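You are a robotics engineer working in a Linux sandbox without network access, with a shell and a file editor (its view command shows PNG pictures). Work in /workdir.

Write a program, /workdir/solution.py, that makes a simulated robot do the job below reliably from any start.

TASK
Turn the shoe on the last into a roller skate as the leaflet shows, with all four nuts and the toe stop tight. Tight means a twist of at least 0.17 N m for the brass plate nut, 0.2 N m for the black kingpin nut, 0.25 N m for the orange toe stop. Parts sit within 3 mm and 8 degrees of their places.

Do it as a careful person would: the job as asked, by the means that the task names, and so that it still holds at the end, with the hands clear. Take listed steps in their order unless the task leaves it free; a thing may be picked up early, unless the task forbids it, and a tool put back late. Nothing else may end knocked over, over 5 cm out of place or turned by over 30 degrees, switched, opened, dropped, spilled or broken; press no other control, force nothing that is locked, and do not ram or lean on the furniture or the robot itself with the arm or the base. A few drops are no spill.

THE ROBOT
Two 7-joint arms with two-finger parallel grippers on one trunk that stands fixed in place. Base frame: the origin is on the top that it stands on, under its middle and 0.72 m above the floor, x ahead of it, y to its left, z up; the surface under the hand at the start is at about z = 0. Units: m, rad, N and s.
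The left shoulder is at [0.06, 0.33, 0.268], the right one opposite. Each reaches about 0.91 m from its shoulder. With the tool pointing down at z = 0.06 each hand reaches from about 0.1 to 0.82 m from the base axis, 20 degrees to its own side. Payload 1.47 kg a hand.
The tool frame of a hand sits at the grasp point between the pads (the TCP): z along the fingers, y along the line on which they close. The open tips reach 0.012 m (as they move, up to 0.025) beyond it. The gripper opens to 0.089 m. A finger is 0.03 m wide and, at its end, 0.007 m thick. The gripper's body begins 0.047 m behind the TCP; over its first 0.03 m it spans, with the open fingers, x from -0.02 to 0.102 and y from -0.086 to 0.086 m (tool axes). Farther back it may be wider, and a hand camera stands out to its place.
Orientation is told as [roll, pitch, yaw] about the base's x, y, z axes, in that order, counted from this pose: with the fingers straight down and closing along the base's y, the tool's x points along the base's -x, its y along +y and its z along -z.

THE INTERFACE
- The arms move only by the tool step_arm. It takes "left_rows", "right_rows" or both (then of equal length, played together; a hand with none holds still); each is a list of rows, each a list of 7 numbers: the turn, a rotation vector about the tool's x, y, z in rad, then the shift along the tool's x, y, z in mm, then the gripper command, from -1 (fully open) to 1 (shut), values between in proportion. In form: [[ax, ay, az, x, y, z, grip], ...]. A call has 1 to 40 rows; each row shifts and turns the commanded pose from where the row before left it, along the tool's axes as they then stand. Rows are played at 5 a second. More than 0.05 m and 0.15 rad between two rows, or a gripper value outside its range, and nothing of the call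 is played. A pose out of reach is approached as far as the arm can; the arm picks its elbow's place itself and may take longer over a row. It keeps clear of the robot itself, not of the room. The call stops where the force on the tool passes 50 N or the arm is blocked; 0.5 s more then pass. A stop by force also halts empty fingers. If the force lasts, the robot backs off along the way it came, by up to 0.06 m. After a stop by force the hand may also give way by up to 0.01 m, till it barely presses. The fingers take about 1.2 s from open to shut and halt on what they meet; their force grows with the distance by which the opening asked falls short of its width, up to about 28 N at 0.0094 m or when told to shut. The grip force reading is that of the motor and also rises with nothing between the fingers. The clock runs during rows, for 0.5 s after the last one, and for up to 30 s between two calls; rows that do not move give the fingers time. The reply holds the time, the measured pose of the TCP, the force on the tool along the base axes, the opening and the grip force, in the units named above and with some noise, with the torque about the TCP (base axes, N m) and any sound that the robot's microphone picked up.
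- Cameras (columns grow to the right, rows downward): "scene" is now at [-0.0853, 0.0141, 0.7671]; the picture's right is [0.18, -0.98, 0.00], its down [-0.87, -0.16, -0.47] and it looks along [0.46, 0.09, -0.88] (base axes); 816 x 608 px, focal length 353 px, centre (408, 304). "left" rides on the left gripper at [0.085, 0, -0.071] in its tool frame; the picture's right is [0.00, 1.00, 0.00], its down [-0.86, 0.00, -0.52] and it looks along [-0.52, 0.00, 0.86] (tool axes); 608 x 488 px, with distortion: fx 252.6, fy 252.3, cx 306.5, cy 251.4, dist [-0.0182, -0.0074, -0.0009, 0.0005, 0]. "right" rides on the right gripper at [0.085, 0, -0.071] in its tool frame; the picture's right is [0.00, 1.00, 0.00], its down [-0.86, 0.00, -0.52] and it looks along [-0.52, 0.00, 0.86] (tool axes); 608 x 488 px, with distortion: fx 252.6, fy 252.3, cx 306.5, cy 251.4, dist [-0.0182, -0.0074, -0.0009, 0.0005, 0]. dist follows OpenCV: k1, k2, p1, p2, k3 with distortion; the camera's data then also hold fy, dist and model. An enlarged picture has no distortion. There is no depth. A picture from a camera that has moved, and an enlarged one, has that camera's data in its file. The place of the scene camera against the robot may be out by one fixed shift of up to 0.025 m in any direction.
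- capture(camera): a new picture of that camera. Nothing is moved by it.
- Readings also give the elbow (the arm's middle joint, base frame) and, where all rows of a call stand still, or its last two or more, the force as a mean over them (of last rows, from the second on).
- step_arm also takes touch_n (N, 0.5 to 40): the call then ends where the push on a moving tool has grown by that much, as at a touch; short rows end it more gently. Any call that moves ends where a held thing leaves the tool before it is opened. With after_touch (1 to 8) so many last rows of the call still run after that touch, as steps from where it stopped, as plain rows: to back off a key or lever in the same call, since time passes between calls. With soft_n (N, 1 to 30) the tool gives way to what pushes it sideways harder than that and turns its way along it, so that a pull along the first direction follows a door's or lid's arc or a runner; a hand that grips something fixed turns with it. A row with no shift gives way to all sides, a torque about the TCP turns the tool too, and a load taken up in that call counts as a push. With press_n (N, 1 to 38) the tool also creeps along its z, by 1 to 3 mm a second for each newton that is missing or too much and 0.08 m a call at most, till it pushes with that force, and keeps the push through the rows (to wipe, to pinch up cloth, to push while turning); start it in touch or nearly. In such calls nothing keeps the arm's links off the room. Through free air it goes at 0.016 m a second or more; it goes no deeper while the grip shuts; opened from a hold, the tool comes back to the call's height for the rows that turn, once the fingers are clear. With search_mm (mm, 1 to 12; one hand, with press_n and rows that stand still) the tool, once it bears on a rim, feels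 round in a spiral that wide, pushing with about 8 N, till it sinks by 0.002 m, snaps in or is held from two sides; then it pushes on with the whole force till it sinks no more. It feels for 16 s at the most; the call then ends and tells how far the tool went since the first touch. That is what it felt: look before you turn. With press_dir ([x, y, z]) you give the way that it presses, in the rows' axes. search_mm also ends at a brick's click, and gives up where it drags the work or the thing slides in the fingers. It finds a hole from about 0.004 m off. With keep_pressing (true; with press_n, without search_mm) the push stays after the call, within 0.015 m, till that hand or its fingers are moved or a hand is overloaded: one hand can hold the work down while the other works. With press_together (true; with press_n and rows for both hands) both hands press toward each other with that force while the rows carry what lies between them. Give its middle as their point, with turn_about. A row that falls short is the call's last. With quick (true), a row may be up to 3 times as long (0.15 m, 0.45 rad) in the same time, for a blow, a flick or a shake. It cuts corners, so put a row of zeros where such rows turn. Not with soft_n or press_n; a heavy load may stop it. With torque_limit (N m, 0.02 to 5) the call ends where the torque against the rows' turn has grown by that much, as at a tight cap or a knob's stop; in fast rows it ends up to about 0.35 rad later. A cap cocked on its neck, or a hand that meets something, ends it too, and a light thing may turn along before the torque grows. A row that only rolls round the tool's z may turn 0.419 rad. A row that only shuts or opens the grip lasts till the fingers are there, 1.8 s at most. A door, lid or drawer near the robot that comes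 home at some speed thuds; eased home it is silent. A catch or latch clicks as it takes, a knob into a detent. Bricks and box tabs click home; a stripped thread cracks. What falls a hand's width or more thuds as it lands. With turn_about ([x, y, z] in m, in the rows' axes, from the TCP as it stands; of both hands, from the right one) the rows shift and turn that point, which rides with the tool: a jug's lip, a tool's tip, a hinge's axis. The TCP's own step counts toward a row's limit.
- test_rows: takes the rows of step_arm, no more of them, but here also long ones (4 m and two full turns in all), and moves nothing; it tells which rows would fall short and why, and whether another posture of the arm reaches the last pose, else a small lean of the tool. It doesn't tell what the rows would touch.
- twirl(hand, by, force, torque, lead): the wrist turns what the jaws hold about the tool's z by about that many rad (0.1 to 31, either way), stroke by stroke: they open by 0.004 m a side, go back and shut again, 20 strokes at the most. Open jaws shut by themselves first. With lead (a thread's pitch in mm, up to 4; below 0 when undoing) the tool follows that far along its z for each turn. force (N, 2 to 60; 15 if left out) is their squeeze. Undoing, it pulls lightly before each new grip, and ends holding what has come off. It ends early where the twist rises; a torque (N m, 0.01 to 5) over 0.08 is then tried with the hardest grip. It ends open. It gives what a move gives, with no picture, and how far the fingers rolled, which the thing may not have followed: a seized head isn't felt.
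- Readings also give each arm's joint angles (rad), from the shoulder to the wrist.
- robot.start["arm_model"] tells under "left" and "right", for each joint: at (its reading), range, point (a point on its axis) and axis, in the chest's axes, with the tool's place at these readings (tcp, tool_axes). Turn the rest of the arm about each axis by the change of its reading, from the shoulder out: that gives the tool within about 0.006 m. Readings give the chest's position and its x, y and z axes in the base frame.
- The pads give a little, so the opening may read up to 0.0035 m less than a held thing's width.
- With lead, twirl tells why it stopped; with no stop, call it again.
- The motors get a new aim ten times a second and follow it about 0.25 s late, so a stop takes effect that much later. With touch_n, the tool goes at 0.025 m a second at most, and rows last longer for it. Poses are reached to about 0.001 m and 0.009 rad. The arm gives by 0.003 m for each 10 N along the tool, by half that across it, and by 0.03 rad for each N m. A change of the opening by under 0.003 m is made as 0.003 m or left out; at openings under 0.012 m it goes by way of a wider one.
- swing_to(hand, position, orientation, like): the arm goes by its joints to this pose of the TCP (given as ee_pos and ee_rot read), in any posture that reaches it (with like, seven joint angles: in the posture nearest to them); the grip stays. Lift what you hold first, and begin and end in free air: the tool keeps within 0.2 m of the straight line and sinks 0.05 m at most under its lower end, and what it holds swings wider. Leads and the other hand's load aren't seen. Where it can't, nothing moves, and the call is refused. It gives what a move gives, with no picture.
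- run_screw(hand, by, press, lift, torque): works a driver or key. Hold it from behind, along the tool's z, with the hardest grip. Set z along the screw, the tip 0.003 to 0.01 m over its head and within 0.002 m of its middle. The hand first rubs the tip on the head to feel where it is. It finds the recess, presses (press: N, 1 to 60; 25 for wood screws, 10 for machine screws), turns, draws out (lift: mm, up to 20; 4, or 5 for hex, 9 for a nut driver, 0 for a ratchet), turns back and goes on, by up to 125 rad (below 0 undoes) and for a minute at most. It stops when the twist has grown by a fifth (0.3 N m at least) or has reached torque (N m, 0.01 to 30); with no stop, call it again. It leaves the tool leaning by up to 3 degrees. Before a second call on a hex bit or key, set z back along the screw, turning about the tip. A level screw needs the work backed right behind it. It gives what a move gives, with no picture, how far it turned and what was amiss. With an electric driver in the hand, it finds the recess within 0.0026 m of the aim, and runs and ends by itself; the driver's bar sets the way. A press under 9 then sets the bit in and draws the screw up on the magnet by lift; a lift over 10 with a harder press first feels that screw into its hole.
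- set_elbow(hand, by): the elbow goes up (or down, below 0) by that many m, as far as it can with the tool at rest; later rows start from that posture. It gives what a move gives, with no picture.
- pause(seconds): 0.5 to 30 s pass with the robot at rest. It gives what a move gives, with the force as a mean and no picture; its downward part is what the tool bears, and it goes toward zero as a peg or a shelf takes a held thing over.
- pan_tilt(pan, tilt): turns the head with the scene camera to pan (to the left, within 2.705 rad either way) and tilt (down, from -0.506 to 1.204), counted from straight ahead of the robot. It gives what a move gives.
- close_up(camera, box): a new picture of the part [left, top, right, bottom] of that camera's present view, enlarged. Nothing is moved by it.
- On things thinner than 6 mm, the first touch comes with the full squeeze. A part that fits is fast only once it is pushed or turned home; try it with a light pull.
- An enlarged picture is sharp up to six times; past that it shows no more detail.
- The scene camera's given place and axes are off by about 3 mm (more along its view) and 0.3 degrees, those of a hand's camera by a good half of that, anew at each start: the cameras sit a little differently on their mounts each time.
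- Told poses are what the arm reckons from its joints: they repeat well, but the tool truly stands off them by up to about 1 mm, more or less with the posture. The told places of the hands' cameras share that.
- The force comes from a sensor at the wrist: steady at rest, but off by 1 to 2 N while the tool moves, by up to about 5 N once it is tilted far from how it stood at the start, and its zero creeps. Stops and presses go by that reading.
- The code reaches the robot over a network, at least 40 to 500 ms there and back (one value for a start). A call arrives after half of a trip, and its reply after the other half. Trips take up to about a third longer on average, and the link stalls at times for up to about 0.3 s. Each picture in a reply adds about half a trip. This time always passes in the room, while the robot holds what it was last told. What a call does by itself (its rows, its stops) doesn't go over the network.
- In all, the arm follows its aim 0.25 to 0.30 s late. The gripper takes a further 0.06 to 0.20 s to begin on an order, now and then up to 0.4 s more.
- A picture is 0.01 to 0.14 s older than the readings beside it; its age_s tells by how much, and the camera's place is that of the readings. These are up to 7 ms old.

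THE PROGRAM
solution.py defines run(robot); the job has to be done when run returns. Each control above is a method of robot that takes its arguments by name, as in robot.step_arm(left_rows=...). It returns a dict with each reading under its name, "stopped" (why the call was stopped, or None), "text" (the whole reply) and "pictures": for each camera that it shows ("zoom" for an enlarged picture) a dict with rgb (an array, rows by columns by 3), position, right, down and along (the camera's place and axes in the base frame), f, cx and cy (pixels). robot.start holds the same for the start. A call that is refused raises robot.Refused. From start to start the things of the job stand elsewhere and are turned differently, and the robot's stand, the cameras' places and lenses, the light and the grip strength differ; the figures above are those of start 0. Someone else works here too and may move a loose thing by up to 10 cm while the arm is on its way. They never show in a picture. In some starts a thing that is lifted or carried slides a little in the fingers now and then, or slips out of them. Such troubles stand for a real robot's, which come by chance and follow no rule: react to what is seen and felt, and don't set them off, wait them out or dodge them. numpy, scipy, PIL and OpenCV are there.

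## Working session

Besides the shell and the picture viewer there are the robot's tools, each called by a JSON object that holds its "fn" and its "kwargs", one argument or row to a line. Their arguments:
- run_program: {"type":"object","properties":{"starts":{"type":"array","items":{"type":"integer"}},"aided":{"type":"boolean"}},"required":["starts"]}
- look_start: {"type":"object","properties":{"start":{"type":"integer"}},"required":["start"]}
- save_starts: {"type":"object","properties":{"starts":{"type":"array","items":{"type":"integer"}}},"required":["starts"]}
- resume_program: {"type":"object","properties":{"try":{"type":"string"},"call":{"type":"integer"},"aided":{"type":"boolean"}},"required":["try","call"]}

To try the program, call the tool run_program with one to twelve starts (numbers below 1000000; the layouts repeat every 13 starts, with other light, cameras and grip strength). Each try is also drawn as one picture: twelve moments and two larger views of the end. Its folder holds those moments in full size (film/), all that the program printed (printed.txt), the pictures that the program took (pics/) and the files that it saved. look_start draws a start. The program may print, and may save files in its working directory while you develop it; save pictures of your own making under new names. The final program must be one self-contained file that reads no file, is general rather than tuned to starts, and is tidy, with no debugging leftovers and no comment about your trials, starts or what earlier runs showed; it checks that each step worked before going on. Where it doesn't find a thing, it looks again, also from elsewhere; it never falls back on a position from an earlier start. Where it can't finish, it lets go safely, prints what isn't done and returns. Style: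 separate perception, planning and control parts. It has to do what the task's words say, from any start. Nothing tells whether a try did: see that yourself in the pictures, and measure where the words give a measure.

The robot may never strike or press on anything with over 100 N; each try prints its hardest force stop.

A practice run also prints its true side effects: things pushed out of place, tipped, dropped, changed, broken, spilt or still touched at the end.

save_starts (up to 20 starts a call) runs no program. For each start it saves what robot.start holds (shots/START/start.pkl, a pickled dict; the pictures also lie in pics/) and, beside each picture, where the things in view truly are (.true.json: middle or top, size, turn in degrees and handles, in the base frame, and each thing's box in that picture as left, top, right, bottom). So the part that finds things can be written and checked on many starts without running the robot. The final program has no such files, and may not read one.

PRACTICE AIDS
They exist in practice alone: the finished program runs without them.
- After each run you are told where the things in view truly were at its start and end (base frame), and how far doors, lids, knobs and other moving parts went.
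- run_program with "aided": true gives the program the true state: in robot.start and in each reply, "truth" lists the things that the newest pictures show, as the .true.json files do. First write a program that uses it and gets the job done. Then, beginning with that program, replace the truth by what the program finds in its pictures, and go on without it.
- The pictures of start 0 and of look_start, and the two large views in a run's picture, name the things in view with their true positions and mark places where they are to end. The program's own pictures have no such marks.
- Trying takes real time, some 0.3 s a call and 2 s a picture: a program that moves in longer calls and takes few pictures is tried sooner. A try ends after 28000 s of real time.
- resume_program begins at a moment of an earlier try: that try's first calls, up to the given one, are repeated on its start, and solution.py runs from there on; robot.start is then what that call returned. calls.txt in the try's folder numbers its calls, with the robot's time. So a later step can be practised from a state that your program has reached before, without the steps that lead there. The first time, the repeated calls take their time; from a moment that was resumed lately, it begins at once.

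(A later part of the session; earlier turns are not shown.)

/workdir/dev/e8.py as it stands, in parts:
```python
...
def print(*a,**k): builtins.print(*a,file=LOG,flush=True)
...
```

View /workdir/dev/leaflet_s.png

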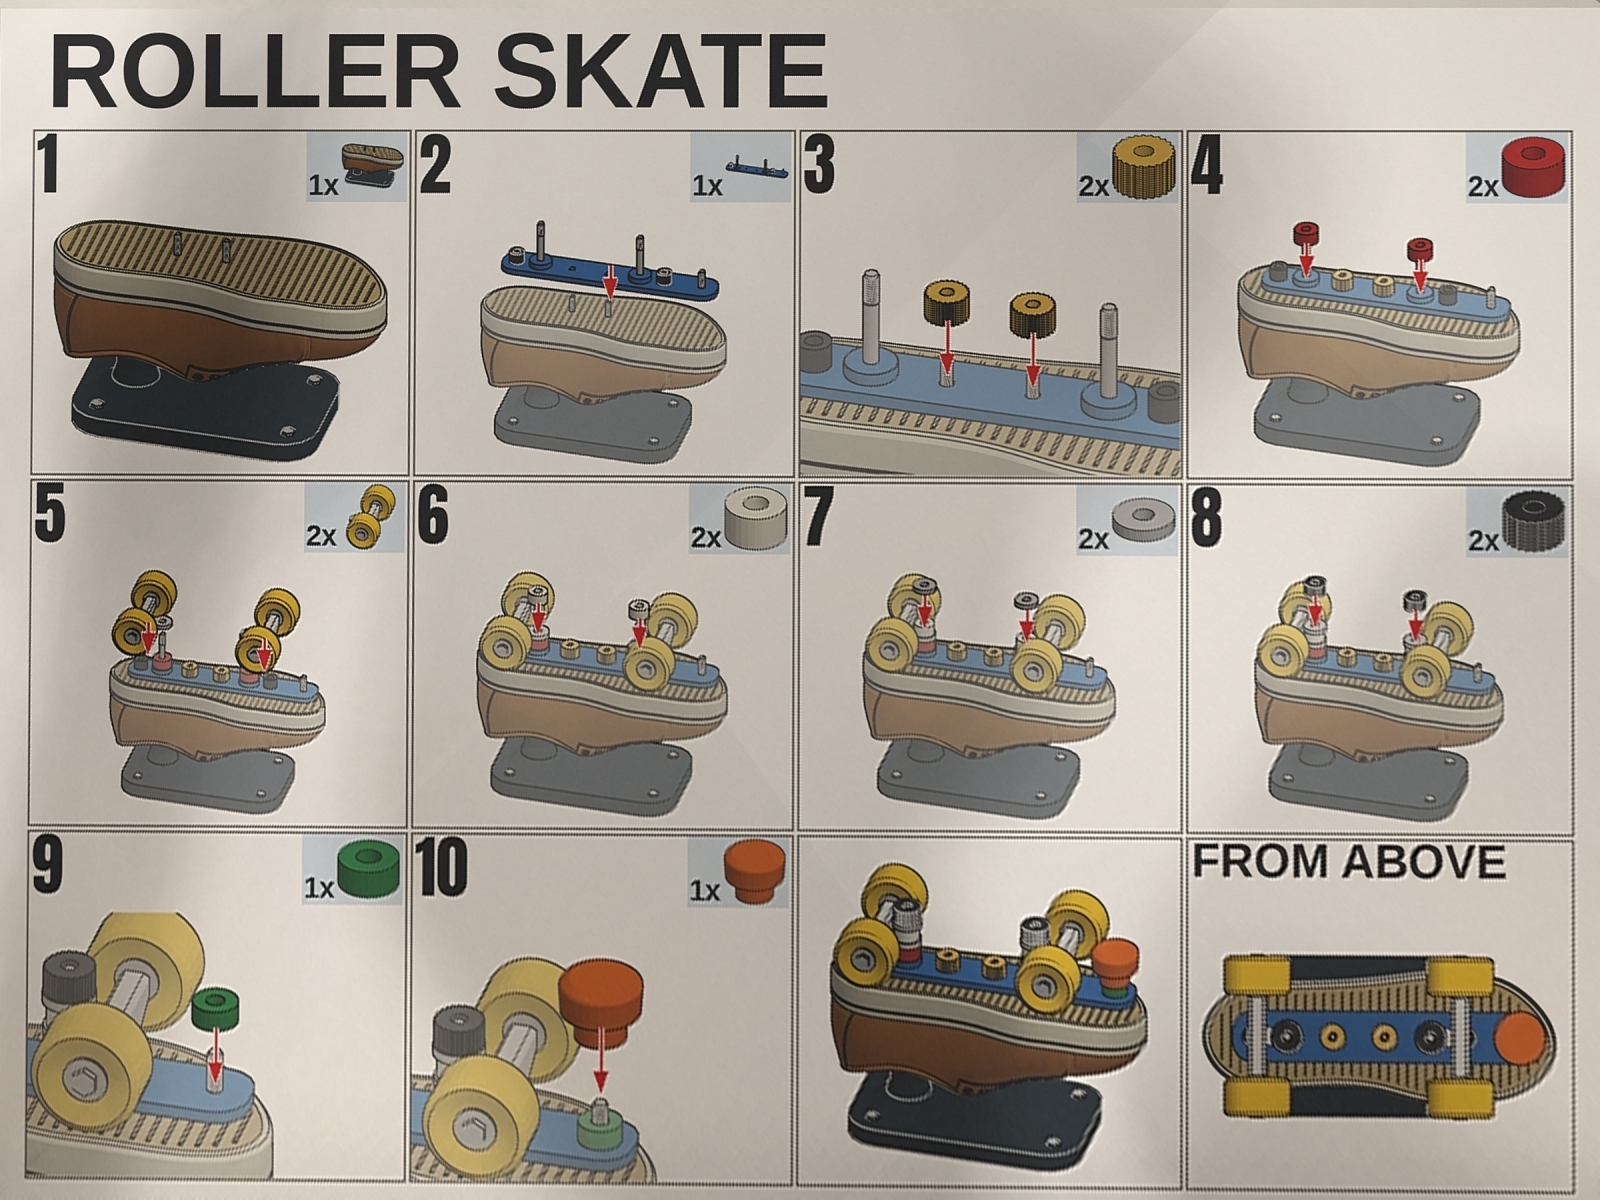

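View /workdir/start0/pics/000_scene.png

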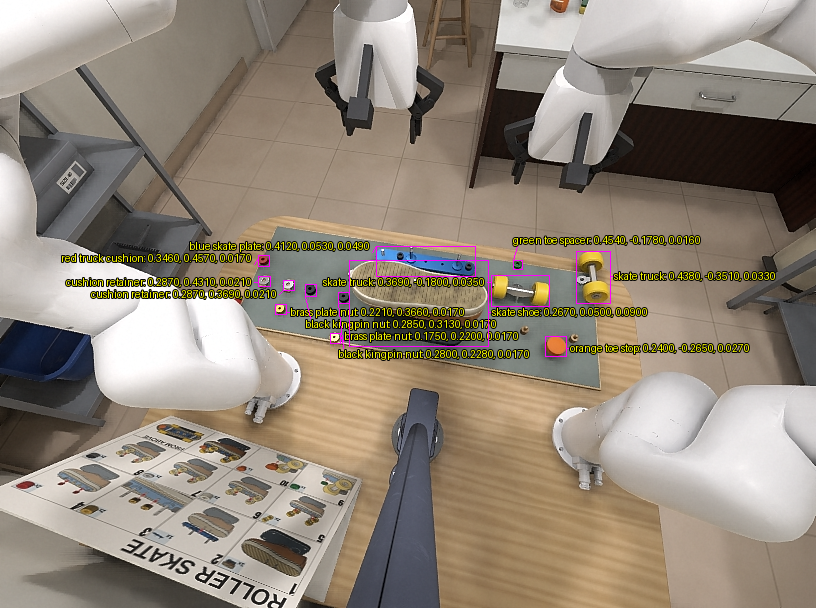

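```bash
cd /workdir; cut -c1-230 runs/011_start3/log.txt | head -120
```

```text
swing [ 0.35 -0.3   0.3 ] [ 0.1  -0.65  0.    2.4  -0.    1.39  0.1 ] 0.0 dt 3.9
 t 3.9 p [0.3502, -0.2998, 0.2996] r [0.0, 0.003, 3.142] F [-0.3, 0.3, -0.1] T [-0.05, -0.05, 0.0] w 0.0888 0.0 j [0.108, -0.651, -0.003, 2.407, -0.003, 1.382, 0.106] None
swing [0.412 0.045 0.25 ] [ 0.68 -0.07 -0.    2.05  0.    1.16 -0.89] 0.0 dt 3.0
 t 8.8 p [0.4124, 0.0451, 0.2501] r [0.0, -0.002, 1.569] F [-0.3, -0.3, -0.4] T [0.04, -0.05, 0.0] w 0.054 0.0 j [0.778, -0.068, -0.096, 2.053, -0.009, 1.157, -0.885] None
held t 15.8 p [0.412, 0.0451, 0.0448] r [0.0, 0.007, 1.576] F [0.4, -0.2, 0.0] T [-0.07, 0.03, 0.01] w 0.04 28.2 j [0.651, 0.258, 0.028, 2.313, -0.003, 0.567, -0.885] None
up t 18.4 p [0.4115, 0.0446, 0.2692] r [0.002, -0.002, 1.576] F [0.0, 0.0, -2.8] T [-0.02, 0.0, -0.01] w 0.04 28.2 j [0.628, -0.079, 0.052, 2.009, 0.003, 1.213, -0.887] None
swing [0.267 0.048 0.27 ] [ 0.94 -0.43 -0.    2.34  0.    1.24 -0.63] 0.0 dt 1.9
 t 20.3 p [0.267, 0.0485, 0.2704] r [0.0, 0.0, 1.574] F [-0.7, -0.2, -2.9] T [0.01, -0.11, 0.0] w 0.04 27.4 j [0.922, -0.433, 0.014, 2.337, 0.005, 1.239, -0.635] None
down t 29.2 p [0.267, 0.0482, 0.1751] r [-0.008, 0.007, 1.565] F [-0.3, -0.7, -2.2] T [0.09, -0.04, 0.0] w 0.04 27.2 j [0.911, -0.349, 0.026, 2.553, 0.009, 0.927, -0.644] stopped in row 9 (left hand): the force on the tool changed
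   want tip 0.1935 seat 0.1754
   >> 08:09:41 ["stopped in row 9 (left hand): the force on the tool changed by as much as was asked; the commanded pose now lies on the row's line, as far along as th"]
swing [0.267 0.05  0.27 ] [ 0.93 -0.44 -0.    2.34  0.    1.24 -0.64] 0.0 dt 1.3
 t 34.7 p [0.2669, 0.05, 0.27] r [0.0, 0.0, 1.574] F [-0.4, -0.3, -0.6] T [0.03, -0.07, 0.0] w 0.0535 0.1 j [0.895, -0.438, 0.033, 2.342, 0.016, 1.237, -0.648] None
swing [0.267 0.05  0.27 ] [ 0.93 -0.44 -0.    2.34  0.    1.24  0.93] 0.0 dt 4.4
 t 39.1 p [0.2669, 0.05, 0.2695] r [0.0, 0.0, -3.14] F [-0.1, -0.2, -0.5] T [0.03, -0.03, -0.01] w 0.0535 0.1 j [0.904, -0.438, 0.024, 2.342, 0.012, 1.237, 0.925] None
swing [0.267 0.05  0.27 ] [ 0.93 -0.44 -0.    2.34  0.    1.24  2.51] 0.0 dt 4.4
 t 43.5 p [0.2673, 0.0501, 0.2694] r [0.0, -0.002, -1.569] F [-0.1, -0.4, -0.3] T [0.05, -0.02, 0.0] w 0.0535 0.1 j [0.874, -0.44, 0.049, 2.344, 0.023, 1.236, 2.485] None
swing [0.464 0.175 0.25 ] [ 0.37 -0.14 -0.    2.13  0.    1.15 -1.2 ] 0.0 dt 5.3
 t 51.7 p [0.4639, 0.1751, 0.2501] r [0.0, 0.003, 1.569] F [0.0, -0.5, -0.3] T [0.06, -0.02, 0.0] w 0.0375 0.0 j [0.431, -0.136, -0.063, 2.126, -0.007, 1.152, -1.201] None
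held t 58.5 p [0.4639, 0.1754, 0.041] r [-0.002, 0.0, 1.57] F [0.1, -0.2, -0.4] T [0.02, 0.02, -0.01] w 0.0241 27.7 j [0.415, 0.218, -0.047, 2.388, 0.019, 0.534, -1.218] None
up t 61.1 p [0.4641, 0.174, 0.2702] r [-0.002, 0.0, 1.572] F [-0.6, -0.5, -0.6] T [0.06, -0.1, 0.01] w 0.0241 27.8 j [0.403, -0.147, -0.033, 2.08, -0.005, 1.208, -1.197] None
swing [ 0.267 -0.024  0.27 ] [ 1.04 -0.22 -0.    2.16  0.    1.21 -0.53] 0.0 dt 2.1
 t 63.2 p [0.2664, -0.0241, 0.2696] r [-0.002, 0.0, 1.572] F [-0.2, 0.2, -0.4] T [-0.04, -0.04, -0.01] w 0.0241 28.0 j [1.056, -0.225, -0.01, 2.159, -0.003, 1.208, -0.524] None
down t 73.7 p [0.267, -0.0239, 0.1927] r [-0.002, -0.009, 1.571] F [0.1, -0.5, 0.1] T [0.09, 0.01, -0.01] w 0.0241 28.0 j [1.042, -0.152, 0.002, 2.309, -0.005, 0.99, -0.524] stopped in row 19 (left hand): the force on the tool cha
   want tip 0.2377 seat 0.1907
   >> 08:10:52 ["stopped in row 19 (left hand): the force on the tool changed by as much as was asked; the commanded pose now lies on the row's line, as far along as t"]
swing [0.35 0.35 0.3 ] [-0.07 -0.65 -0.    2.41  0.    1.39 -0.07] 0.0 dt 3.4
 t 80.7 p [0.3496, 0.3507, 0.2996] r [0.0, 0.002, -3.138] F [-0.3, -0.3, -0.3] T [0.03, -0.05, 0.0] w 0.03 0.0 j [-0.066, -0.656, -0.003, 2.41, -0.002, 1.386, -0.065] None
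swing [ 0.321 -0.277  0.25 ] [ 0.2  -0.74  0.    2.6  -0.    1.28  1.58] 0.0 dt 3.1
 t 85.8 p [0.3214, -0.2763, 0.25] r [0.0, 0.0, 1.761] F [-0.3, 0.1, 0.4] T [-0.03, -0.05, 0.01] w 0.0339 0.1 j [0.197, -0.744, 0.005, 2.601, 0.003, 1.285, 1.58] None
held t 94.5 p [0.3221, -0.2772, 0.0609] r [0.0, 0.0, 1.763] F [-0.6, 0.1, 1.2] T [-0.03, 0.01, 0.0] w 0.0157 27.9 j [0.173, -0.353, 0.03, 2.951, 0.021, 0.545, 1.562] None
up t 96.0 p [0.32, -0.2768, 0.0996] r [0.002, 0.002, 1.763] F [0.3, 0.3, -1.8] T [-0.07, 0.04, -0.01] w 0.0151 28.3 j [0.199, -0.508, 0.005, 2.918, 0.002, 0.733, 1.58] None
swing [ 0.253 -0.048  0.3  ] [ 0.97 -0.47  0.    2.28 -0.    1.33 -2.17] 0.0 dt 5.4
 t 105.2 p [0.2532, -0.0484, 0.2998] r [-0.003, 0.002, 0.002] F [-0.1, 0.1, -2.1] T [-0.03, 0.02, 0.02] w 0.0151 28.4 j [0.99, -0.466, -0.016, 2.278, -0.009, 1.333, -2.168] None
down t 111.1 p [0.2524, -0.0486, 0.232] r [-0.002, 0.004, -0.007] F [-0.1, 1.1, -2.4] T [-0.02, 0.04, 0.02] w 0.014 27.8 j [0.986, -0.44, -0.014, 2.452, -0.003, 1.133, -2.161] stopped in row 8 (right hand): the force on the tool c
   want tip 0.2427 seat 0.2077
   >> 08:12:14 ["stopped in row 8 (right hand): the force on the tool changed by as much as was asked; the commanded pose now lies on the row's line, as far along as t"]
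swing [ 0.35 -0.3   0.3 ] [ 0.1  -0.65  0.    2.4  -0.    1.39  0.1 ] 0.0 dt 4.5
 t 119.2 p [0.3501, -0.2999, 0.3002] r [0.002, 0.0, 3.138] F [-0.1, 0.3, -0.1] T [-0.05, -0.01, 0.01] w 0.0216 0.0 j [0.084, -0.649, 0.016, 2.402, 0.009, 1.388, 0.096] None
swing [0.434 0.226 0.25 ] [ 0.27 -0.29 -0.    2.27  0.    1.16  1.84] 0.0 dt 3.3
 t 124.0 p [0.4344, 0.2258, 0.2501] r [0.0, -0.003, -1.569] F [-0.4, -0.2, 0.1] T [0.01, -0.05, -0.01] w 0.0361 0.1 j [0.272, -0.284, -0.002, 2.271, 0.003, 1.155, 1.841] None
held t 132.9 p [0.4342, 0.2256, 0.0408] r [-0.007, -0.004, -1.578] F [-0.4, -0.3, 0.2] T [0.04, -0.06, 0.0] w 0.0221 28.1 j [0.255, 0.11, 0.016, 2.541, 0.005, 0.497, 1.829] None
up t 135.7 p [0.433, 0.2243, 0.2696] r [0.004, 0.007, -1.569] F [0.3, -0.1, 0.0] T [0.0, 0.03, 0.0] w 0.0221 28.2 j [0.241, -0.3, 0.035, 2.229, 0.003, 1.213, 1.847] None
swing [ 0.267 -0.024  0.27 ] [ 1.04 -0.22 -0.    2.16  0.    1.21  2.61] 0.0 dt 2.8
 t 138.5 p [0.267, -0.024, 0.2701] r [0.002, 0.002, -1.571] F [0.1, 0.3, -0.1] T [-0.06, 0.03, 0.01] w 0.0221 27.5 j [0.986, -0.223, 0.052, 2.155, 0.01, 1.21, 2.604] None
down t 148.5 p [0.267, -0.0252, 0.2097] r [-0.004, -0.002, -1.571] F [-0.4, -0.4, 0.2] T [0.07, -0.07, 0.0] w 0.0221 27.8 j [0.97, -0.173, 0.068, 2.283, 0.017, 1.033, 2.601] stopped in row 13 (left hand): the force on the tool cha
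   want tip 0.2377 seat 0.2077
   >> 08:13:22 ["stopped in row 13 (left hand): the force on the tool changed by as much as was asked; the commanded pose now lies on the row's line, as far along as t"]
swing [0.287 0.369 0.25 ] [-0.17 -0.9  -0.    2.68  0.    1.36 -0.17] 0.0 dt 4.4
 t 159.8 p [0.2865, 0.369, 0.2497] r [0.002, 0.0, 3.138] F [0.2, -0.1, -0.4] T [0.01, 0.02, -0.01] w 0.04 0.1 j [-0.161, -0.902, -0.009, 2.679, -0.005, 1.365, -0.168] None
held t 168.7 p [0.2877, 0.3687, 0.044] r [0.002, -0.003, 3.138] F [-0.4, -0.5, 0.1] T [0.03, -0.06, 0.0] w 0.026 28.0 j [-0.155, -0.429, -0.019, 3.079, -0.014, 0.497, -0.164] None
up t 171.5 p [0.2863, 0.3686, 0.2703] r [0.002, -0.003, 3.138] F [-0.3, -0.4, -0.2] T [0.06, -0.05, 0.0] w 0.026 27.6 j [-0.148, -0.894, -0.016, 2.616, -0.01, 1.424, -0.161] None
swing [ 0.267 -0.024  0.27 ] [ 1.04 -0.22 -0.    2.16  0.    1.21  2.61] 0.0 dt 4.3
 t 175.8 p [0.2665, -0.0244, 0.2697] r [0.004, 0.002, -1.572] F [0.2, 0.0, -0.5] T [0.0, 0.02, 0.0] w 0.026 27.9 j [0.981, -0.223, 0.059, 2.157, 0.009, 1.208, 2.606] None
down t 182.0 p [0.2671, -0.0243, 0.2171] r [0.004, -0.003, -1.571] F [0.0, 0.2, 0.5] T [-0.02, -0.01, 0.0] w 0.026 27.7 j [0.967, -0.187, 0.072, 2.274, 0.014, 1.049, 2.601] stopped in row 10 (left hand): the force on the tool chan
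   want tip 0.2332 seat 0.2152
   >> 08:14:32 ["stopped in row 10 (left hand): the force on the tool changed by as much as was asked; the commanded pose now lies on the row's line, as far along as t"]
swing [0.402 0.372 0.25 ] [-0.12 -0.44 -0.    2.4   0.    1.18  1.45] 0.0 dt 2.7
 t 191.2 p [0.4018, 0.3725, 0.25] r [-0.002, 0.002, -1.569] F [-0.1, 0.0, -0.1] T [-0.01, -0.03, -0.01] w 0.0389 0.2 j [-0.127, -0.442, 0.003, 2.402, 0.0, 1.183, 1.45] None
held t 199.9 p [0.4018, 0.3719, 0.0416] r [-0.004, -0.002, -1.571] F [0.0, 0.0, 0.1] T [-0.02, -0.01, 0.0] w 0.0235 28.3 j [-0.133, -0.014, 0.01, 2.698, 0.002, 0.463, 1.447] None
up t 202.5 p [0.4008, 0.3716, 0.2701] r [-0.005, -0.002, -1.571] F [-0.1, -0.4, -0.8] T [0.05, -0.04, -0.01] w 0.0235 28.0 j [-0.141, -0.452, 0.016, 2.351, 0.009, 1.246, 1.442] None
swing [ 0.267 -0.024  0.27 ] [ 1.04 -0.22 -0.    2.16  0.    1.21  2.61] 0.0 dt 3.3
 t 205.8 p [0.2672, -0.024, 0.2702] r [-0.002, 0.002, -1.573] F [0.3, -0.1, -0.1] T [0.02, 0.03, 0.0] w 0.0235 27.9 j [0.986, -0.222, 0.051, 2.152, 0.012, 1.211, 2.601] None
down t 214.3 p [0.2669, -0.0241, 0.2327] r [0.0, 0.002, -1.572] F [-0.4, -0.4, 0.9] T [0.03, -0.05, 0.01] w 0.0235 28.4 j [0.976, -0.197, 0.063, 2.239, 0.014, 1.101, 2.599] stopped in row 6 (left hand): the force on the tool chang
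   want tip 0.2387 seat 0.2257
   >> 08:15:38 ["stopped in row 6 (left hand): the force on the tool changed by as much as was asked; the commanded pose now lies on the row's line, as far along as th"]
fwd t 219.1 p [0.2672, -0.0236, 0.2316] r [0.0, 0.001, -0.483] F [-0.1, -0.1, 0.1] T [0.04, 0.01, 0.01] w 0.0235 27.8 j [1.445, -0.215, -0.379, 2.243, -0.087, 1.101, -2.513] None
   >> 08:16:17 []
back t 223.3 p [0.2671, -0.0237, 0.2312] r [0.0, 0.0, -1.656] F [-0.1, -0.8, -0.5] T [0.1, -0.03, -0.02] w 0.03 0.2 j [0.97, -0.201, 0.066, 2.244, 0.014, 1.096, 2.515] None
shut t 225.3 p [0.267, -0.024, 0.2311] r [0.002, -0.002, -1.66] F [0.4, -0.7, -0.1] T [0.04, -0.06, -0.02] w 0.0244 27.9 j [0.972, -0.199, 0.066, 2.244, 0.014, 1.094, 2.512] None
fwd t 229.7 p [0.2672, -0.0244, 0.2303] r [0.0, -0.002, -0.488] F [0.1, -0.9, 0.0] T [0.06, -0.06, -0.01] w 0.0241 28.1 j [1.419, -0.209, -0.354, 2.244, -0.082, 1.094, -2.52] None
   >> 08:17:10 []
back t 233.6 p [0.2664, -0.0243, 0.2299] r [0.0, 0.003, -1.646] F [-0.3, -0.5, 0.2] T [0.07, -0.05, -0.01] w 0.03 0.1 j [0.958, -0.195, 0.08, 2.243, 0.016, 1.096, 2.525] None
shut t 235.5 p [0.2671, -0.024, 0.2299] r [-0.002, 0.004, -1.652] F [-1.2, -0.3, 0.2] T [0.04, -0.01, -0.02] w 0.0244 28.1 j [0.958, -0.194, 0.079, 2.241, 0.016, 1.096, 2.519] None
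fwd t 241.0 p [0.2676, -0.0244, 0.229] r [0.0, -0.002, -0.485] F [-0.2, -0.1, -0.1] T [0.01, 0.01, -0.01] w 0.0241 27.8 j [1.396, -0.206, -0.333, 2.246, -0.077, 1.091, -2.522] None
   >> 08:18:06 []
back t 245.0 p [0.2673, -0.0245, 0.2287] r [-0.002, 0.002, -1.642] F [-0.3, -0.2, 0.2] T [0.03, -0.05, -0.01] w 0.03 0.1 j [0.948, -0.192, 0.089, 2.244, 0.019, 1.091, 2.525] None
shut t 246.8 p [0.2671, -0.0234, 0.2287] r [-0.002, 0.002, -1.646] F [-0.5, -0.3, 0.4] T [0.04, -0.08, 0.0] w 0.0244 27.5 j [0.948, -0.195, 0.087, 2.248, 0.019, 1.091, 2.52] None
fwd t 250.4 p [0.2672, -0.0236, 0.2276] r [0.0, -0.002, -0.487] F [-0.2, 1.3, 0.4] T [0.05, 0.0, -0.01] w 0.0244 27.7 j [1.414, -0.209, -0.351, 2.251, -0.08, 1.087, -2.52] None
   >> 08:18:54 []
back t 254.4 p [0.2664, -0.0235, 0.2272] r [0.0, 0.002, -1.643] F [-0.3, -0.4, -0.3] T [0.07, -0.07, -0.01] w 0.0297 0.1 j [0.955, -0.195, 0.084, 2.251, 0.017, 1.086, 2.527] None
shut t 256.2 p [0.2678, -0.0244, 0.2269] r [0.0, 0.002, -1.648] F [0.2, -0.3, -0.4] T [0.02, 0.01, -0.01] w 0.0249 27.7 j [0.953, -0.19, 0.082, 2.246, 0.016, 1.086, 2.522] None
fwd t 260.8 p [0.2673, -0.0245, 0.2259] r [0.0, 0.0, -0.483] F [-0.1, -0.7, 0.0] T [0.12, 0.01, 0.01] w 0.0249 28.0 j [1.412, -0.204, -0.349, 2.251, -0.079, 1.084, -2.519] None
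   >> 08:19:51 []
back t 264.8 p [0.2674, -0.0238, 0.2258] r [-0.002, 0.002, -1.643] F [-0.2, -0.1, -0.2] T [0.01, -0.04, 0.0] w 0.03 0.1 j [0.967, -0.19, 0.07, 2.251, 0.014, 1.084, 2.527] None
shut t 266.6 p [0.2665, -0.025, 0.2256] r [0.0, 0.003, -1.647] F [0.2, -0.4, 0.0] T [0.04, -0.03, 0.01] w 0.0249 28.0 j [0.97, -0.188, 0.072, 2.25, 0.014, 1.084, 2.527] None
fwd t 271.3 p [0.2662, -0.025, 0.225] r [0.0, 0.002, -0.497] F [-0.7, -1.0, 0.1] T [0.06, -0.04, -0.02] w 0.0249 27.4 j [1.431, -0.204, -0.367, 2.253, -0.08, 1.082, -2.529] None
   >> 08:20:58 []
back t 275.6 p [0.267, -0.0245, 0.2248] r [0.002, -0.003, -1.644] F [0.3, -0.4, 0.1] T [0.06, 0.03, -0.01] w 0.03 0.1 j [0.984, -0.192, 0.054, 2.258, 0.012, 1.072, 2.529] None
shut t 277.4 p [0.2666, -0.0236, 0.2245] r [0.0, -0.004, -1.647] F [-1.6, 0.0, 0.9] T [0.02, 0.05, 0.02] w 0.0249 27.5 j [0.984, -0.195, 0.052, 2.26, 0.014, 1.073, 2.524] None
fwd t 281.4 p [0.2671, -0.024, 0.2236] r [0.0, -0.002, -0.487] F [-0.1, -0.7, -0.6] T [0.15, 0.03, 0.01] w 0.0249 27.6 j [1.436, -0.206, -0.372, 2.258, -0.086, 1.075, -2.517] None
   >> 08:21:51 []
back t 285.5 p [0.2662, -0.0237, 0.2231] r [-0.002, 0.002, -1.648] F [0.3, 0.2, 0.5] T [-0.05, 0.04, -0.01] w 0.0297 0.1 j [0.913, -0.192, 0.122, 2.258, 0.026, 1.075, 2.515] None
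shut t 287.6 p [0.2676, -0.0246, 0.223] r [-0.002, 0.002, -1.651] F [0.2, -0.7, 0.0] T [0.07, -0.07, 0.0] w 0.0244 27.4 j [0.913, -0.187, 0.122, 2.255, 0.026, 1.075, 2.51] None
fwd t 289.8 p [0.2681, -0.0242, 0.2227] r [-0.002, 0.003, 2.804] F [1.9, 0.1, 0.0] T [0.04, -0.17, -0.12] w 0.0235 28.3 j [1.079, -0.188, -0.035, 2.26, -0.012, 1.068, 0.712] stopped in row 6 (left hand): the torque grew by the amo
   >> 08:22:27 ['stopped in row 6 (left hand): the torque grew by the amount asked; the commanded pose is now the measured one']
more t 292.0 p [0.267, -0.0245, 0.2229] r [0.001, 0.0, 2.784] F [-0.9, -0.9, 0.7] T [0.06, 0.02, 0.07] w 0.0235 27.5 j [1.08, -0.188, -0.035, 2.258, -0.009, 1.07, 0.691] None
   >> 08:22:39 []
more t 293.7 p [0.2668, -0.0243, 0.2229] r [0.0, 0.0, 2.751] F [-1.7, -0.5, 0.5] T [0.09, 0.04, 0.1] w 0.0235 27.9 j [1.082, -0.188, -0.038, 2.26, -0.007, 1.072, 0.658] None
   >> 08:22:48 []
more t 295.3 p [0.2667, -0.0243, 0.2229] r [0.0, 0.0, 2.726] F [-1.0, -0.5, -0.2] T [0.06, 0.01, 0.19] w 0.0241 27.9 j [1.084, -0.188, -0.038, 2.26, -0.009, 1.072, 0.634] None
   >> 08:22:56 []
more t 296.8 p [0.2666, -0.0244, 0.2229] r [0.002, -0.002, 2.691] F [-1.6, -0.4, -0.1] T [0.01, -0.04, 0.15] w 0.0241 28.0 j [1.086, -0.188, -0.042, 2.258, -0.007, 1.072, 0.597] None
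   >> 08:23:04 []
more t 298.5 p [0.2668, -0.0244, 0.2229] r [0.002, -0.003, 2.667] F [-2.7, -0.6, 0.7] T [0.02, 0.03, 0.12] w 0.0241 28.3 j [1.086, -0.188, -0.044, 2.258, -0.005, 1.073, 0.571] None
   >> 08:23:14 []
more t 300.1 p [0.2663, -0.0243, 0.2228] r [0.002, -0.004, 2.632] F [-3.4, -0.7, 0.4] T [0.05, 0.0, 0.17] w 0.0241 28.5 j [1.089, -0.188, -0.045, 2.258, -0.005, 1.073, 0.538] None
   >> 08:23:21 []
more t 301.8 p [0.2663, -0.0243, 0.2228] r [0.0, -0.002, 2.606] F [-2.6, -0.3, 0.8] T [0.02, 0.12, 0.24] w 0.0241 27.5 j [1.091, -0.188, -0.045, 2.258, -0.009, 1.072, 0.515] None
   >> 08:23:30 []
more t 303.5 p [0.2666, -0.0243, 0.2229] r [0.002, -0.002, 2.578] F [-2.2, -0.7, 0.0] T [-0.04, 0.08, 0.22] w 0.0241 28.5 j [1.091, -0.188, -0.047, 2.258, -0.007, 1.073, 0.485] None
   >> 08:23:38 []
more t 305.1 p [0.2667, -0.0246, 0.2229] r [0.003, 0.0, 2.473] F [-2.9, -1.4, 0.4] T [0.06, 0.05, 0.18] w 0.0244 28.2 j [1.098, -0.188, -0.054, 2.258, -0.007, 1.072, 0.379] None
   >> 08:23:46 []
more t 306.7 p [0.2666, -0.0252, 0.2231] r [0.0, 0.0, 2.372] F [-2.0, -2.9, 0.0] T [-0.04, 0.08, 0.18] w 0.0249 28.2 j [1.103, -0.188, -0.058, 2.258, -0.01, 1.072, 0.284] None
   >> 08:23:54 []
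more t 308.3 p [0.2668, -0.0252, 0.2231] r [0.004, 0.003, 2.273] F [-1.7, -2.8, -0.1] T [0.02, 0.04, 0.14] w 0.0249 28.0 j [1.108, -0.19, -0.063, 2.26, -0.01, 1.066, 0.183] None
   >> 08:24:01 []
more t 309.9 p [0.2667, -0.0251, 0.2231] r [0.003, 0.0, 2.171] F [-1.8, -3.3, 0.2] T [0.0, 0.06, 0.11] w 0.0249 27.7 j [1.115, -0.188, -0.068, 2.258, -0.01, 1.072, 0.082] None
   >> 08:24:08 []
```

```bash
cd /workdir; cut -c1-200 runs/012_start10/log.txt | head -90; head -30 runs/011_start3/calls.txt | cut -c1-150; python3 -c "
import json
for l in json.load(open('shots/3/pics/000_scene.true.json'))['things']: print(l)
" | cut -c1-260
```

```text
[{'name': 'brass plate nut', 'centre': [0.267, 0.055, 0.162], 'size': [0.021, 0.02, 0.012], 'yaw': -4.0, 'tilt': 0, 'foot_top_z': [0.156, 0.168]}, {'name': 'brass plate nut', 'centre': [0.462, 0.369, 
deep 127.4 z [0.2671, 0.0555, 0.1835] yaw 2.094 F [0.1, 0.1, -0.2] Tz 0.01 w 0.0244 None
shut 128.6 z [0.2673, 0.0557, 0.1836] yaw 2.096 F [0.9, 0.7, 0.1] Tz 0.03 w 0.0207 None
more 129.6 z [0.2673, 0.0557, 0.1836] yaw 2.047 F [0.4, 3.5, 1.4] Tz 0.07 w 0.0207 None
more 130.6 z [0.2674, 0.0557, 0.1836] yaw 2.0 F [0.7, 1.0, 0.3] Tz 0.03 w 0.0207 None
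more 131.6 z [0.2674, 0.0557, 0.1836] yaw 1.946 F [0.2, 0.3, 0.2] Tz 0.04 w 0.0205 None
more 132.5 z [0.2674, 0.0558, 0.1836] yaw 1.899 F [0.0, 0.1, 0.2] Tz 0.01 w 0.0205 None
more 133.5 z [0.2676, 0.0554, 0.1836] yaw 1.848 F [-0.1, -0.2, 0.2] Tz 0.02 w 0.02 None
more 134.5 z [0.2676, 0.0554, 0.1836] yaw 1.801 F [0.2, 0.3, 0.2] Tz 0.17 w 0.02 None
more 135.5 z [0.2676, 0.0554, 0.1836] yaw 1.756 F [0.1, -0.5, 0.0] Tz 0.24 w 0.0205 None
more 136.5 z [0.2676, 0.0555, 0.1836] yaw 1.707 F [0.4, -1.2, 0.1] Tz 0.16 w 0.0205 None
more 137.5 z [0.2675, 0.0558, 0.1836] yaw 1.654 F [0.3, -0.6, 0.0] Tz 0.16 w 0.0207 None
more 138.5 z [0.2675, 0.0558, 0.1836] yaw 1.604 F [-0.5, 0.3, 0.4] Tz 0.13 w 0.0207 None
more 139.5 z [0.2675, 0.0558, 0.1836] yaw 1.553 F [0.1, -0.1, 0.1] Tz 0.12 w 0.0207 None
more 140.4 z [0.2675, 0.0559, 0.1835] yaw 1.501 F [-0.2, -0.2, -0.1] Tz 0.15 w 0.0207 None
more 141.4 z [0.2676, 0.0559, 0.1835] yaw 1.454 F [-0.2, -0.2, 0.1] Tz 0.11 w 0.0207 None
more 142.4 z [0.2676, 0.0559, 0.1835] yaw 1.401 F [-0.4, 0.6, 0.1] Tz 0.1 w 0.0207 None
more 143.4 z [0.2676, 0.0559, 0.1835] yaw 1.347 F [-0.3, 0.2, 0.5] Tz 0.04 w 0.0207 None
more 144.4 z [0.2676, 0.0559, 0.1835] yaw 1.304 F [0.1, -0.2, -0.2] Tz 0.04 w 0.0207 None
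more 145.4 z [0.2677, 0.056, 0.1835] yaw 1.249 F [2.2, -0.1, 0.0] Tz 0.03 w 0.0205 None
more 146.4 z [0.2677, 0.056, 0.1835] yaw 1.201 F [-0.1, -0.2, 0.2] Tz 0.02 w 0.0205 None
more 147.4 z [0.2677, 0.0558, 0.1835] yaw 1.15 F [-0.4, 0.2, 0.5] Tz 0.07 w 0.02 None
more 148.3 z [0.2678, 0.0559, 0.1835] yaw 1.105 F [0.1, -0.2, 0.1] Tz 0.19 w 0.02 None
more 149.3 z [0.2677, 0.0557, 0.1835] yaw 1.056 F [2.7, -0.3, -0.2] Tz 0.2 w 0.0205 None
more 150.3 z [0.2677, 0.0557, 0.1835] yaw 1.002 F [0.0, 0.4, 1.1] Tz 0.16 w 0.0207 None
regrip 154.9 z [0.2672, 0.0556, 0.184] yaw 2.091 F [0.7, 0.5, 0.1] Tz -0.01 w 0.0207 None
lim0.2 158.0 z [0.2675, 0.0555, 0.1839] yaw 1.726 F [-0.2, -0.2, -0.1] Tz -0.07 w 0.02 stopped in row 10 (left hand): the torque grew by the amount asked; the commanded pose is now the measured one
   >> ['stopped in row 10 (left hand): the torque grew by the amount asked; the commanded pose is now the measured one']
pause 159.1 z [0.2675, 0.0555, 0.1839] yaw 1.731 F [-0.2, -0.5, -0.3] Tz -0.03 w 0.02 None
regrip 163.0 z [0.2674, 0.0553, 0.1837] yaw 2.098 F [-0.7, -0.6, 0.3] Tz -0.06 w 0.0207 None
lim0.25 166.4 z [0.2676, 0.0553, 0.1836] yaw 1.715 F [-0.2, 0.1, 0.3] Tz -0.03 w 0.0205 stopped in row 11 (left hand): the torque grew by the amount asked; the commanded pose is now the measured one
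   >> ['stopped in row 11 (left hand): the torque grew by the amount asked; the commanded pose is now the measured one']
pause 167.4 z [0.2676, 0.0554, 0.1836] yaw 1.717 F [-0.4, -0.3, 0.7] Tz 0.01 w 0.02 None
regrip 171.6 z [0.2675, 0.0556, 0.1832] yaw 2.095 F [-1.5, -0.7, 0.4] Tz 0.02 w 0.0207 None
lim0.3 178.3 z [0.2678, 0.0557, 0.1831] yaw 1.101 F [-0.2, 0.0, -0.3] Tz 0.14 w 0.02 None
   >> []
pause 179.4 z [0.2678, 0.0557, 0.1831] yaw 1.1 F [-0.3, 0.2, 0.0] Tz 0.07 w 0.02 None
regrip 183.8 z [0.2673, 0.0555, 0.184] yaw 2.096 F [0.5, 1.2, 0.0] Tz -0.02 w 0.0207 None
twirl 189.3 z [0.2676, 0.0557, 0.1841] yaw 1.487 F [-0.4, -0.1, -0.1] Tz 0.0 w 0.032 None
   >> ['fingers rolled: 0.593', 'strokes: 1']
regrip 192.3 z [0.2678, 0.0557, 0.184] yaw 1.403 F [-0.4, -0.2, 0.1] Tz -0.01 w 0.0207 None
undo 193.3 z [0.2678, 0.0555, 0.184] yaw 1.436 F [-0.3, -0.4, 0.5] Tz -0.09 w 0.0207 None
undo 194.2 z [0.2678, 0.0556, 0.1839] yaw 1.476 F [-0.5, 0.6, 0.7] Tz -0.06 w 0.0207 None
undo 195.2 z [0.2678, 0.0557, 0.1839] yaw 1.517 F [-0.3, 0.4, 0.3] Tz -0.05 w 0.0207 None
undo 196.2 z [0.2677, 0.0555, 0.1839] yaw 1.558 F [0.6, -0.7, 0.0] Tz -0.04 w 0.0207 None
undo 197.2 z [0.2677, 0.0555, 0.1839] yaw 1.599 F [-0.1, -0.7, 0.3] Tz -0.03 w 0.0207 None
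undo 198.2 z [0.2677, 0.0555, 0.1839] yaw 1.642 F [-0.8, 0.1, 0.4] Tz -0.02 w 0.0205 None
undo 199.2 z [0.2677, 0.0556, 0.1839] yaw 1.679 F [-1.0, -0.2, 0.2] Tz 0.01 w 0.0205 None
undo 200.2 z [0.2677, 0.0556, 0.1838] yaw 1.718 F [-0.1, -1.0, -0.5] Tz -0.04 w 0.02 None
undo 201.2 z [0.2677, 0.0554, 0.1838] yaw 1.756 F [-0.2, 0.2, 0.2] Tz -0.13 w 0.02 None
undo 202.2 z [0.2677, 0.0552, 0.1838] yaw 1.796 F [0.2, -0.6, -0.1] Tz -0.16 w 0.02 None
undo 203.1 z [0.2677, 0.0551, 0.1839] yaw 1.831 F [-0.3, 0.1, 0.3] Tz -0.14 w 0.0205 None
undo 204.1 z [0.2677, 0.0552, 0.1839] yaw 1.876 F [0.1, 0.7, 0.5] Tz -0.16 w 0.0205 None
undo 205.1 z [0.2677, 0.0551, 0.1839] yaw 1.913 F [0.6, 0.7, 0.3] Tz -0.13 w 0.0207 None
undo 206.1 z [0.2678, 0.055, 0.1838] yaw 1.955 F [0.0, -0.2, -0.2] Tz -0.08 w 0.0207 None
undo 207.1 z [0.2678, 0.0549, 0.1838] yaw 1.995 F [-0.2, -0.3, 0.5] Tz -0.12 w 0.0207 None
undo 208.1 z [0.2678, 0.055, 0.1838] yaw 2.038 F [-0.4, -0.2, -0.2] Tz -0.13 w 0.0207 None
[{'name': 'brass plate nut', 'centre': [0.267, 0.055, 0.162], 'size': [0.021, 0.02, 0.012], 'yaw': -6.0, 'tilt': 0, 'foot_top_z': [0.156, 0.168]}, {'name': 'brass plate nut', 'centre': [0.462, 0.369, 
1 3.9 s swing_to
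2 5.8 s step_arm
3 8.8 s swing_to
4 10.9 s step_arm
5 11.4 s close_up
6 13.4 s step_arm
7 15.8 s step_arm
8 18.4 s step_arm
9 20.3 s swing_to
10 21.9 s step_arm
11 23.0 s step_arm
12 24.2 s step_arm
13 25.5 s step_arm
14 26.0 s close_up
15 29.2 s step_arm
16 29.6 s close_up
17 31.4 s step_arm
18 33.4 s step_arm
19 34.7 s swing_to
20 35.2 s capture
21 35.8 s close_up
22 39.1 s swing_to
23 39.6 s capture
24 40.3 s close_up
25 43.5 s swing_to
26 43.9 s capture
27 44.5 s close_up
28 46.4 s step_arm
29 51.7 s swing_to
30 53.9 s step_arm
{'name': 'blue skate plate', 'centre': [0.412, 0.053, 0.049], 'size': [0.25, 0.04, 0.057], 'yaw': 90.0, 'tilt': 0, 'foot_top_z': [0.021, 0.078], 'box': [359, 253, 454, 277]}
{'name': 'red truck cushion', 'centre': [0.231, 0.384, 0.017], 'size': [0.024, 0.023, 0.012], 'yaw': 168.0, 'tilt': 0, 'foot_top_z': [0.011, 0.023], 'box': [259, 314, 270, 324]}
{'name': 'skate truck', 'centre': [0.314, -0.264, 0.035], 'size': [0.064, 0.124, 0.054], 'yaw': 11.0, 'tilt': 23, 'foot_top_z': [-0.002, 0.073], 'box': [504, 293, 563, 322]}
{'name': 'white truck cushion', 'centre': [0.415, 0.449, 0.017], 'size': [0.022, 0.021, 0.012], 'yaw': -154.0, 'tilt': 0, 'foot_top_z': [0.011, 0.023], 'box': [257, 251, 266, 260]}
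{'name': 'cushion retainer', 'centre': [0.287, 0.369, 0.021], 'size': [0.026, 0.025, 0.005], 'yaw': 90.0, 'tilt': 0, 'foot_top_z': [0.019, 0.024], 'box': [271, 294, 282, 304]}
{'name': 'red truck cushion', 'centre': [0.464, 0.175, 0.017], 'size': [0.024, 0.023, 0.012], 'yaw': -41.0, 'tilt': 0, 'foot_top_z': [0.011, 0.023], 'box': [360, 244, 369, 254]}
{'name': 'skate truck', 'centre': [0.222, -0.313, 0.035], 'size': [0.064, 0.124, 0.054], 'yaw': 174.0, 'tilt': 23, 'foot_top_z': [-0.002, 0.073], 'box': [527, 331, 591, 364]}
{'name': 'white truck cushion', 'centre': [0.434, 0.226, 0.017], 'size': [0.022, 0.021, 0.012], 'yaw': -105.0, 'tilt': 0, 'foot_top_z': [0.011, 0.023], 'box': [339, 252, 348, 261]}
{'name': 'cushion retainer', 'centre': [0.287, 0.431, 0.021], 'size': [0.026, 0.025, 0.005], 'yaw': 90.0, 'tilt': 0, 'foot_top_z': [0.019, 0.024], 'box': [247, 292, 258, 301]}
{'name': 'green toe spacer', 'centre': [0.211, -0.216, 0.016], 'size': [0.022, 0.021, 0.01], 'yaw': -35.0, 'tilt': 0, 'foot_top_z': [0.011, 0.021], 'box': [507, 344, 518, 355]}
{'name': 'brass plate nut', 'centre': [0.36, 0.347, 0.017], 'size': [0.021, 0.02, 0.012], 'yaw': 76.0, 'tilt': 0, 'foot_top_z': [0.011, 0.023], 'box': [288, 271, 298, 280]}
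{'name': 'black kingpin nut', 'centre': [0.176, 0.311, 0.017], 'size': [0.025, 0.024, 0.013], 'yaw': -5.0, 'tilt': 0, 'foot_top_z': [0.011, 0.024], 'box': [282, 337, 294, 348]}
{'name': 'brass plate nut', 'centre': [0.463, -0.033, 0.017], 'size': [0.021, 0.02, 0.012], 'yaw': -171.0, 'tilt': 0, 'foot_top_z': [0.011, 0.023], 'box': [436, 251, 444, 260]}
{'name': 'black kingpin nut', 'centre': [0.402, 0.372, 0.017], 'size': [0.025, 0.024, 0.013], 'yaw': -161.0, 'tilt': 0, 'foot_top_z': [0.011, 0.024], 'box': [282, 257, 293, 267]}
{'name': 'orange toe stop', 'centre': [0.296, -0.156, 0.027], 'size': [0.042, 0.042, 0.032], 'yaw': 86.0, 'tilt': 0, 'foot_top_z': [0.011, 0.043], 'box': [479, 303, 497, 321]}
{'name': 'skate shoe', 'centre': [0.267, 0.05, 0.09], 'size': [0.285, 0.125, 0.158], 'yaw': 90.0, 'tilt': 0, 'foot_top_z': [0.011, 0.169], 'box': [335, 269, 468, 345]}
```

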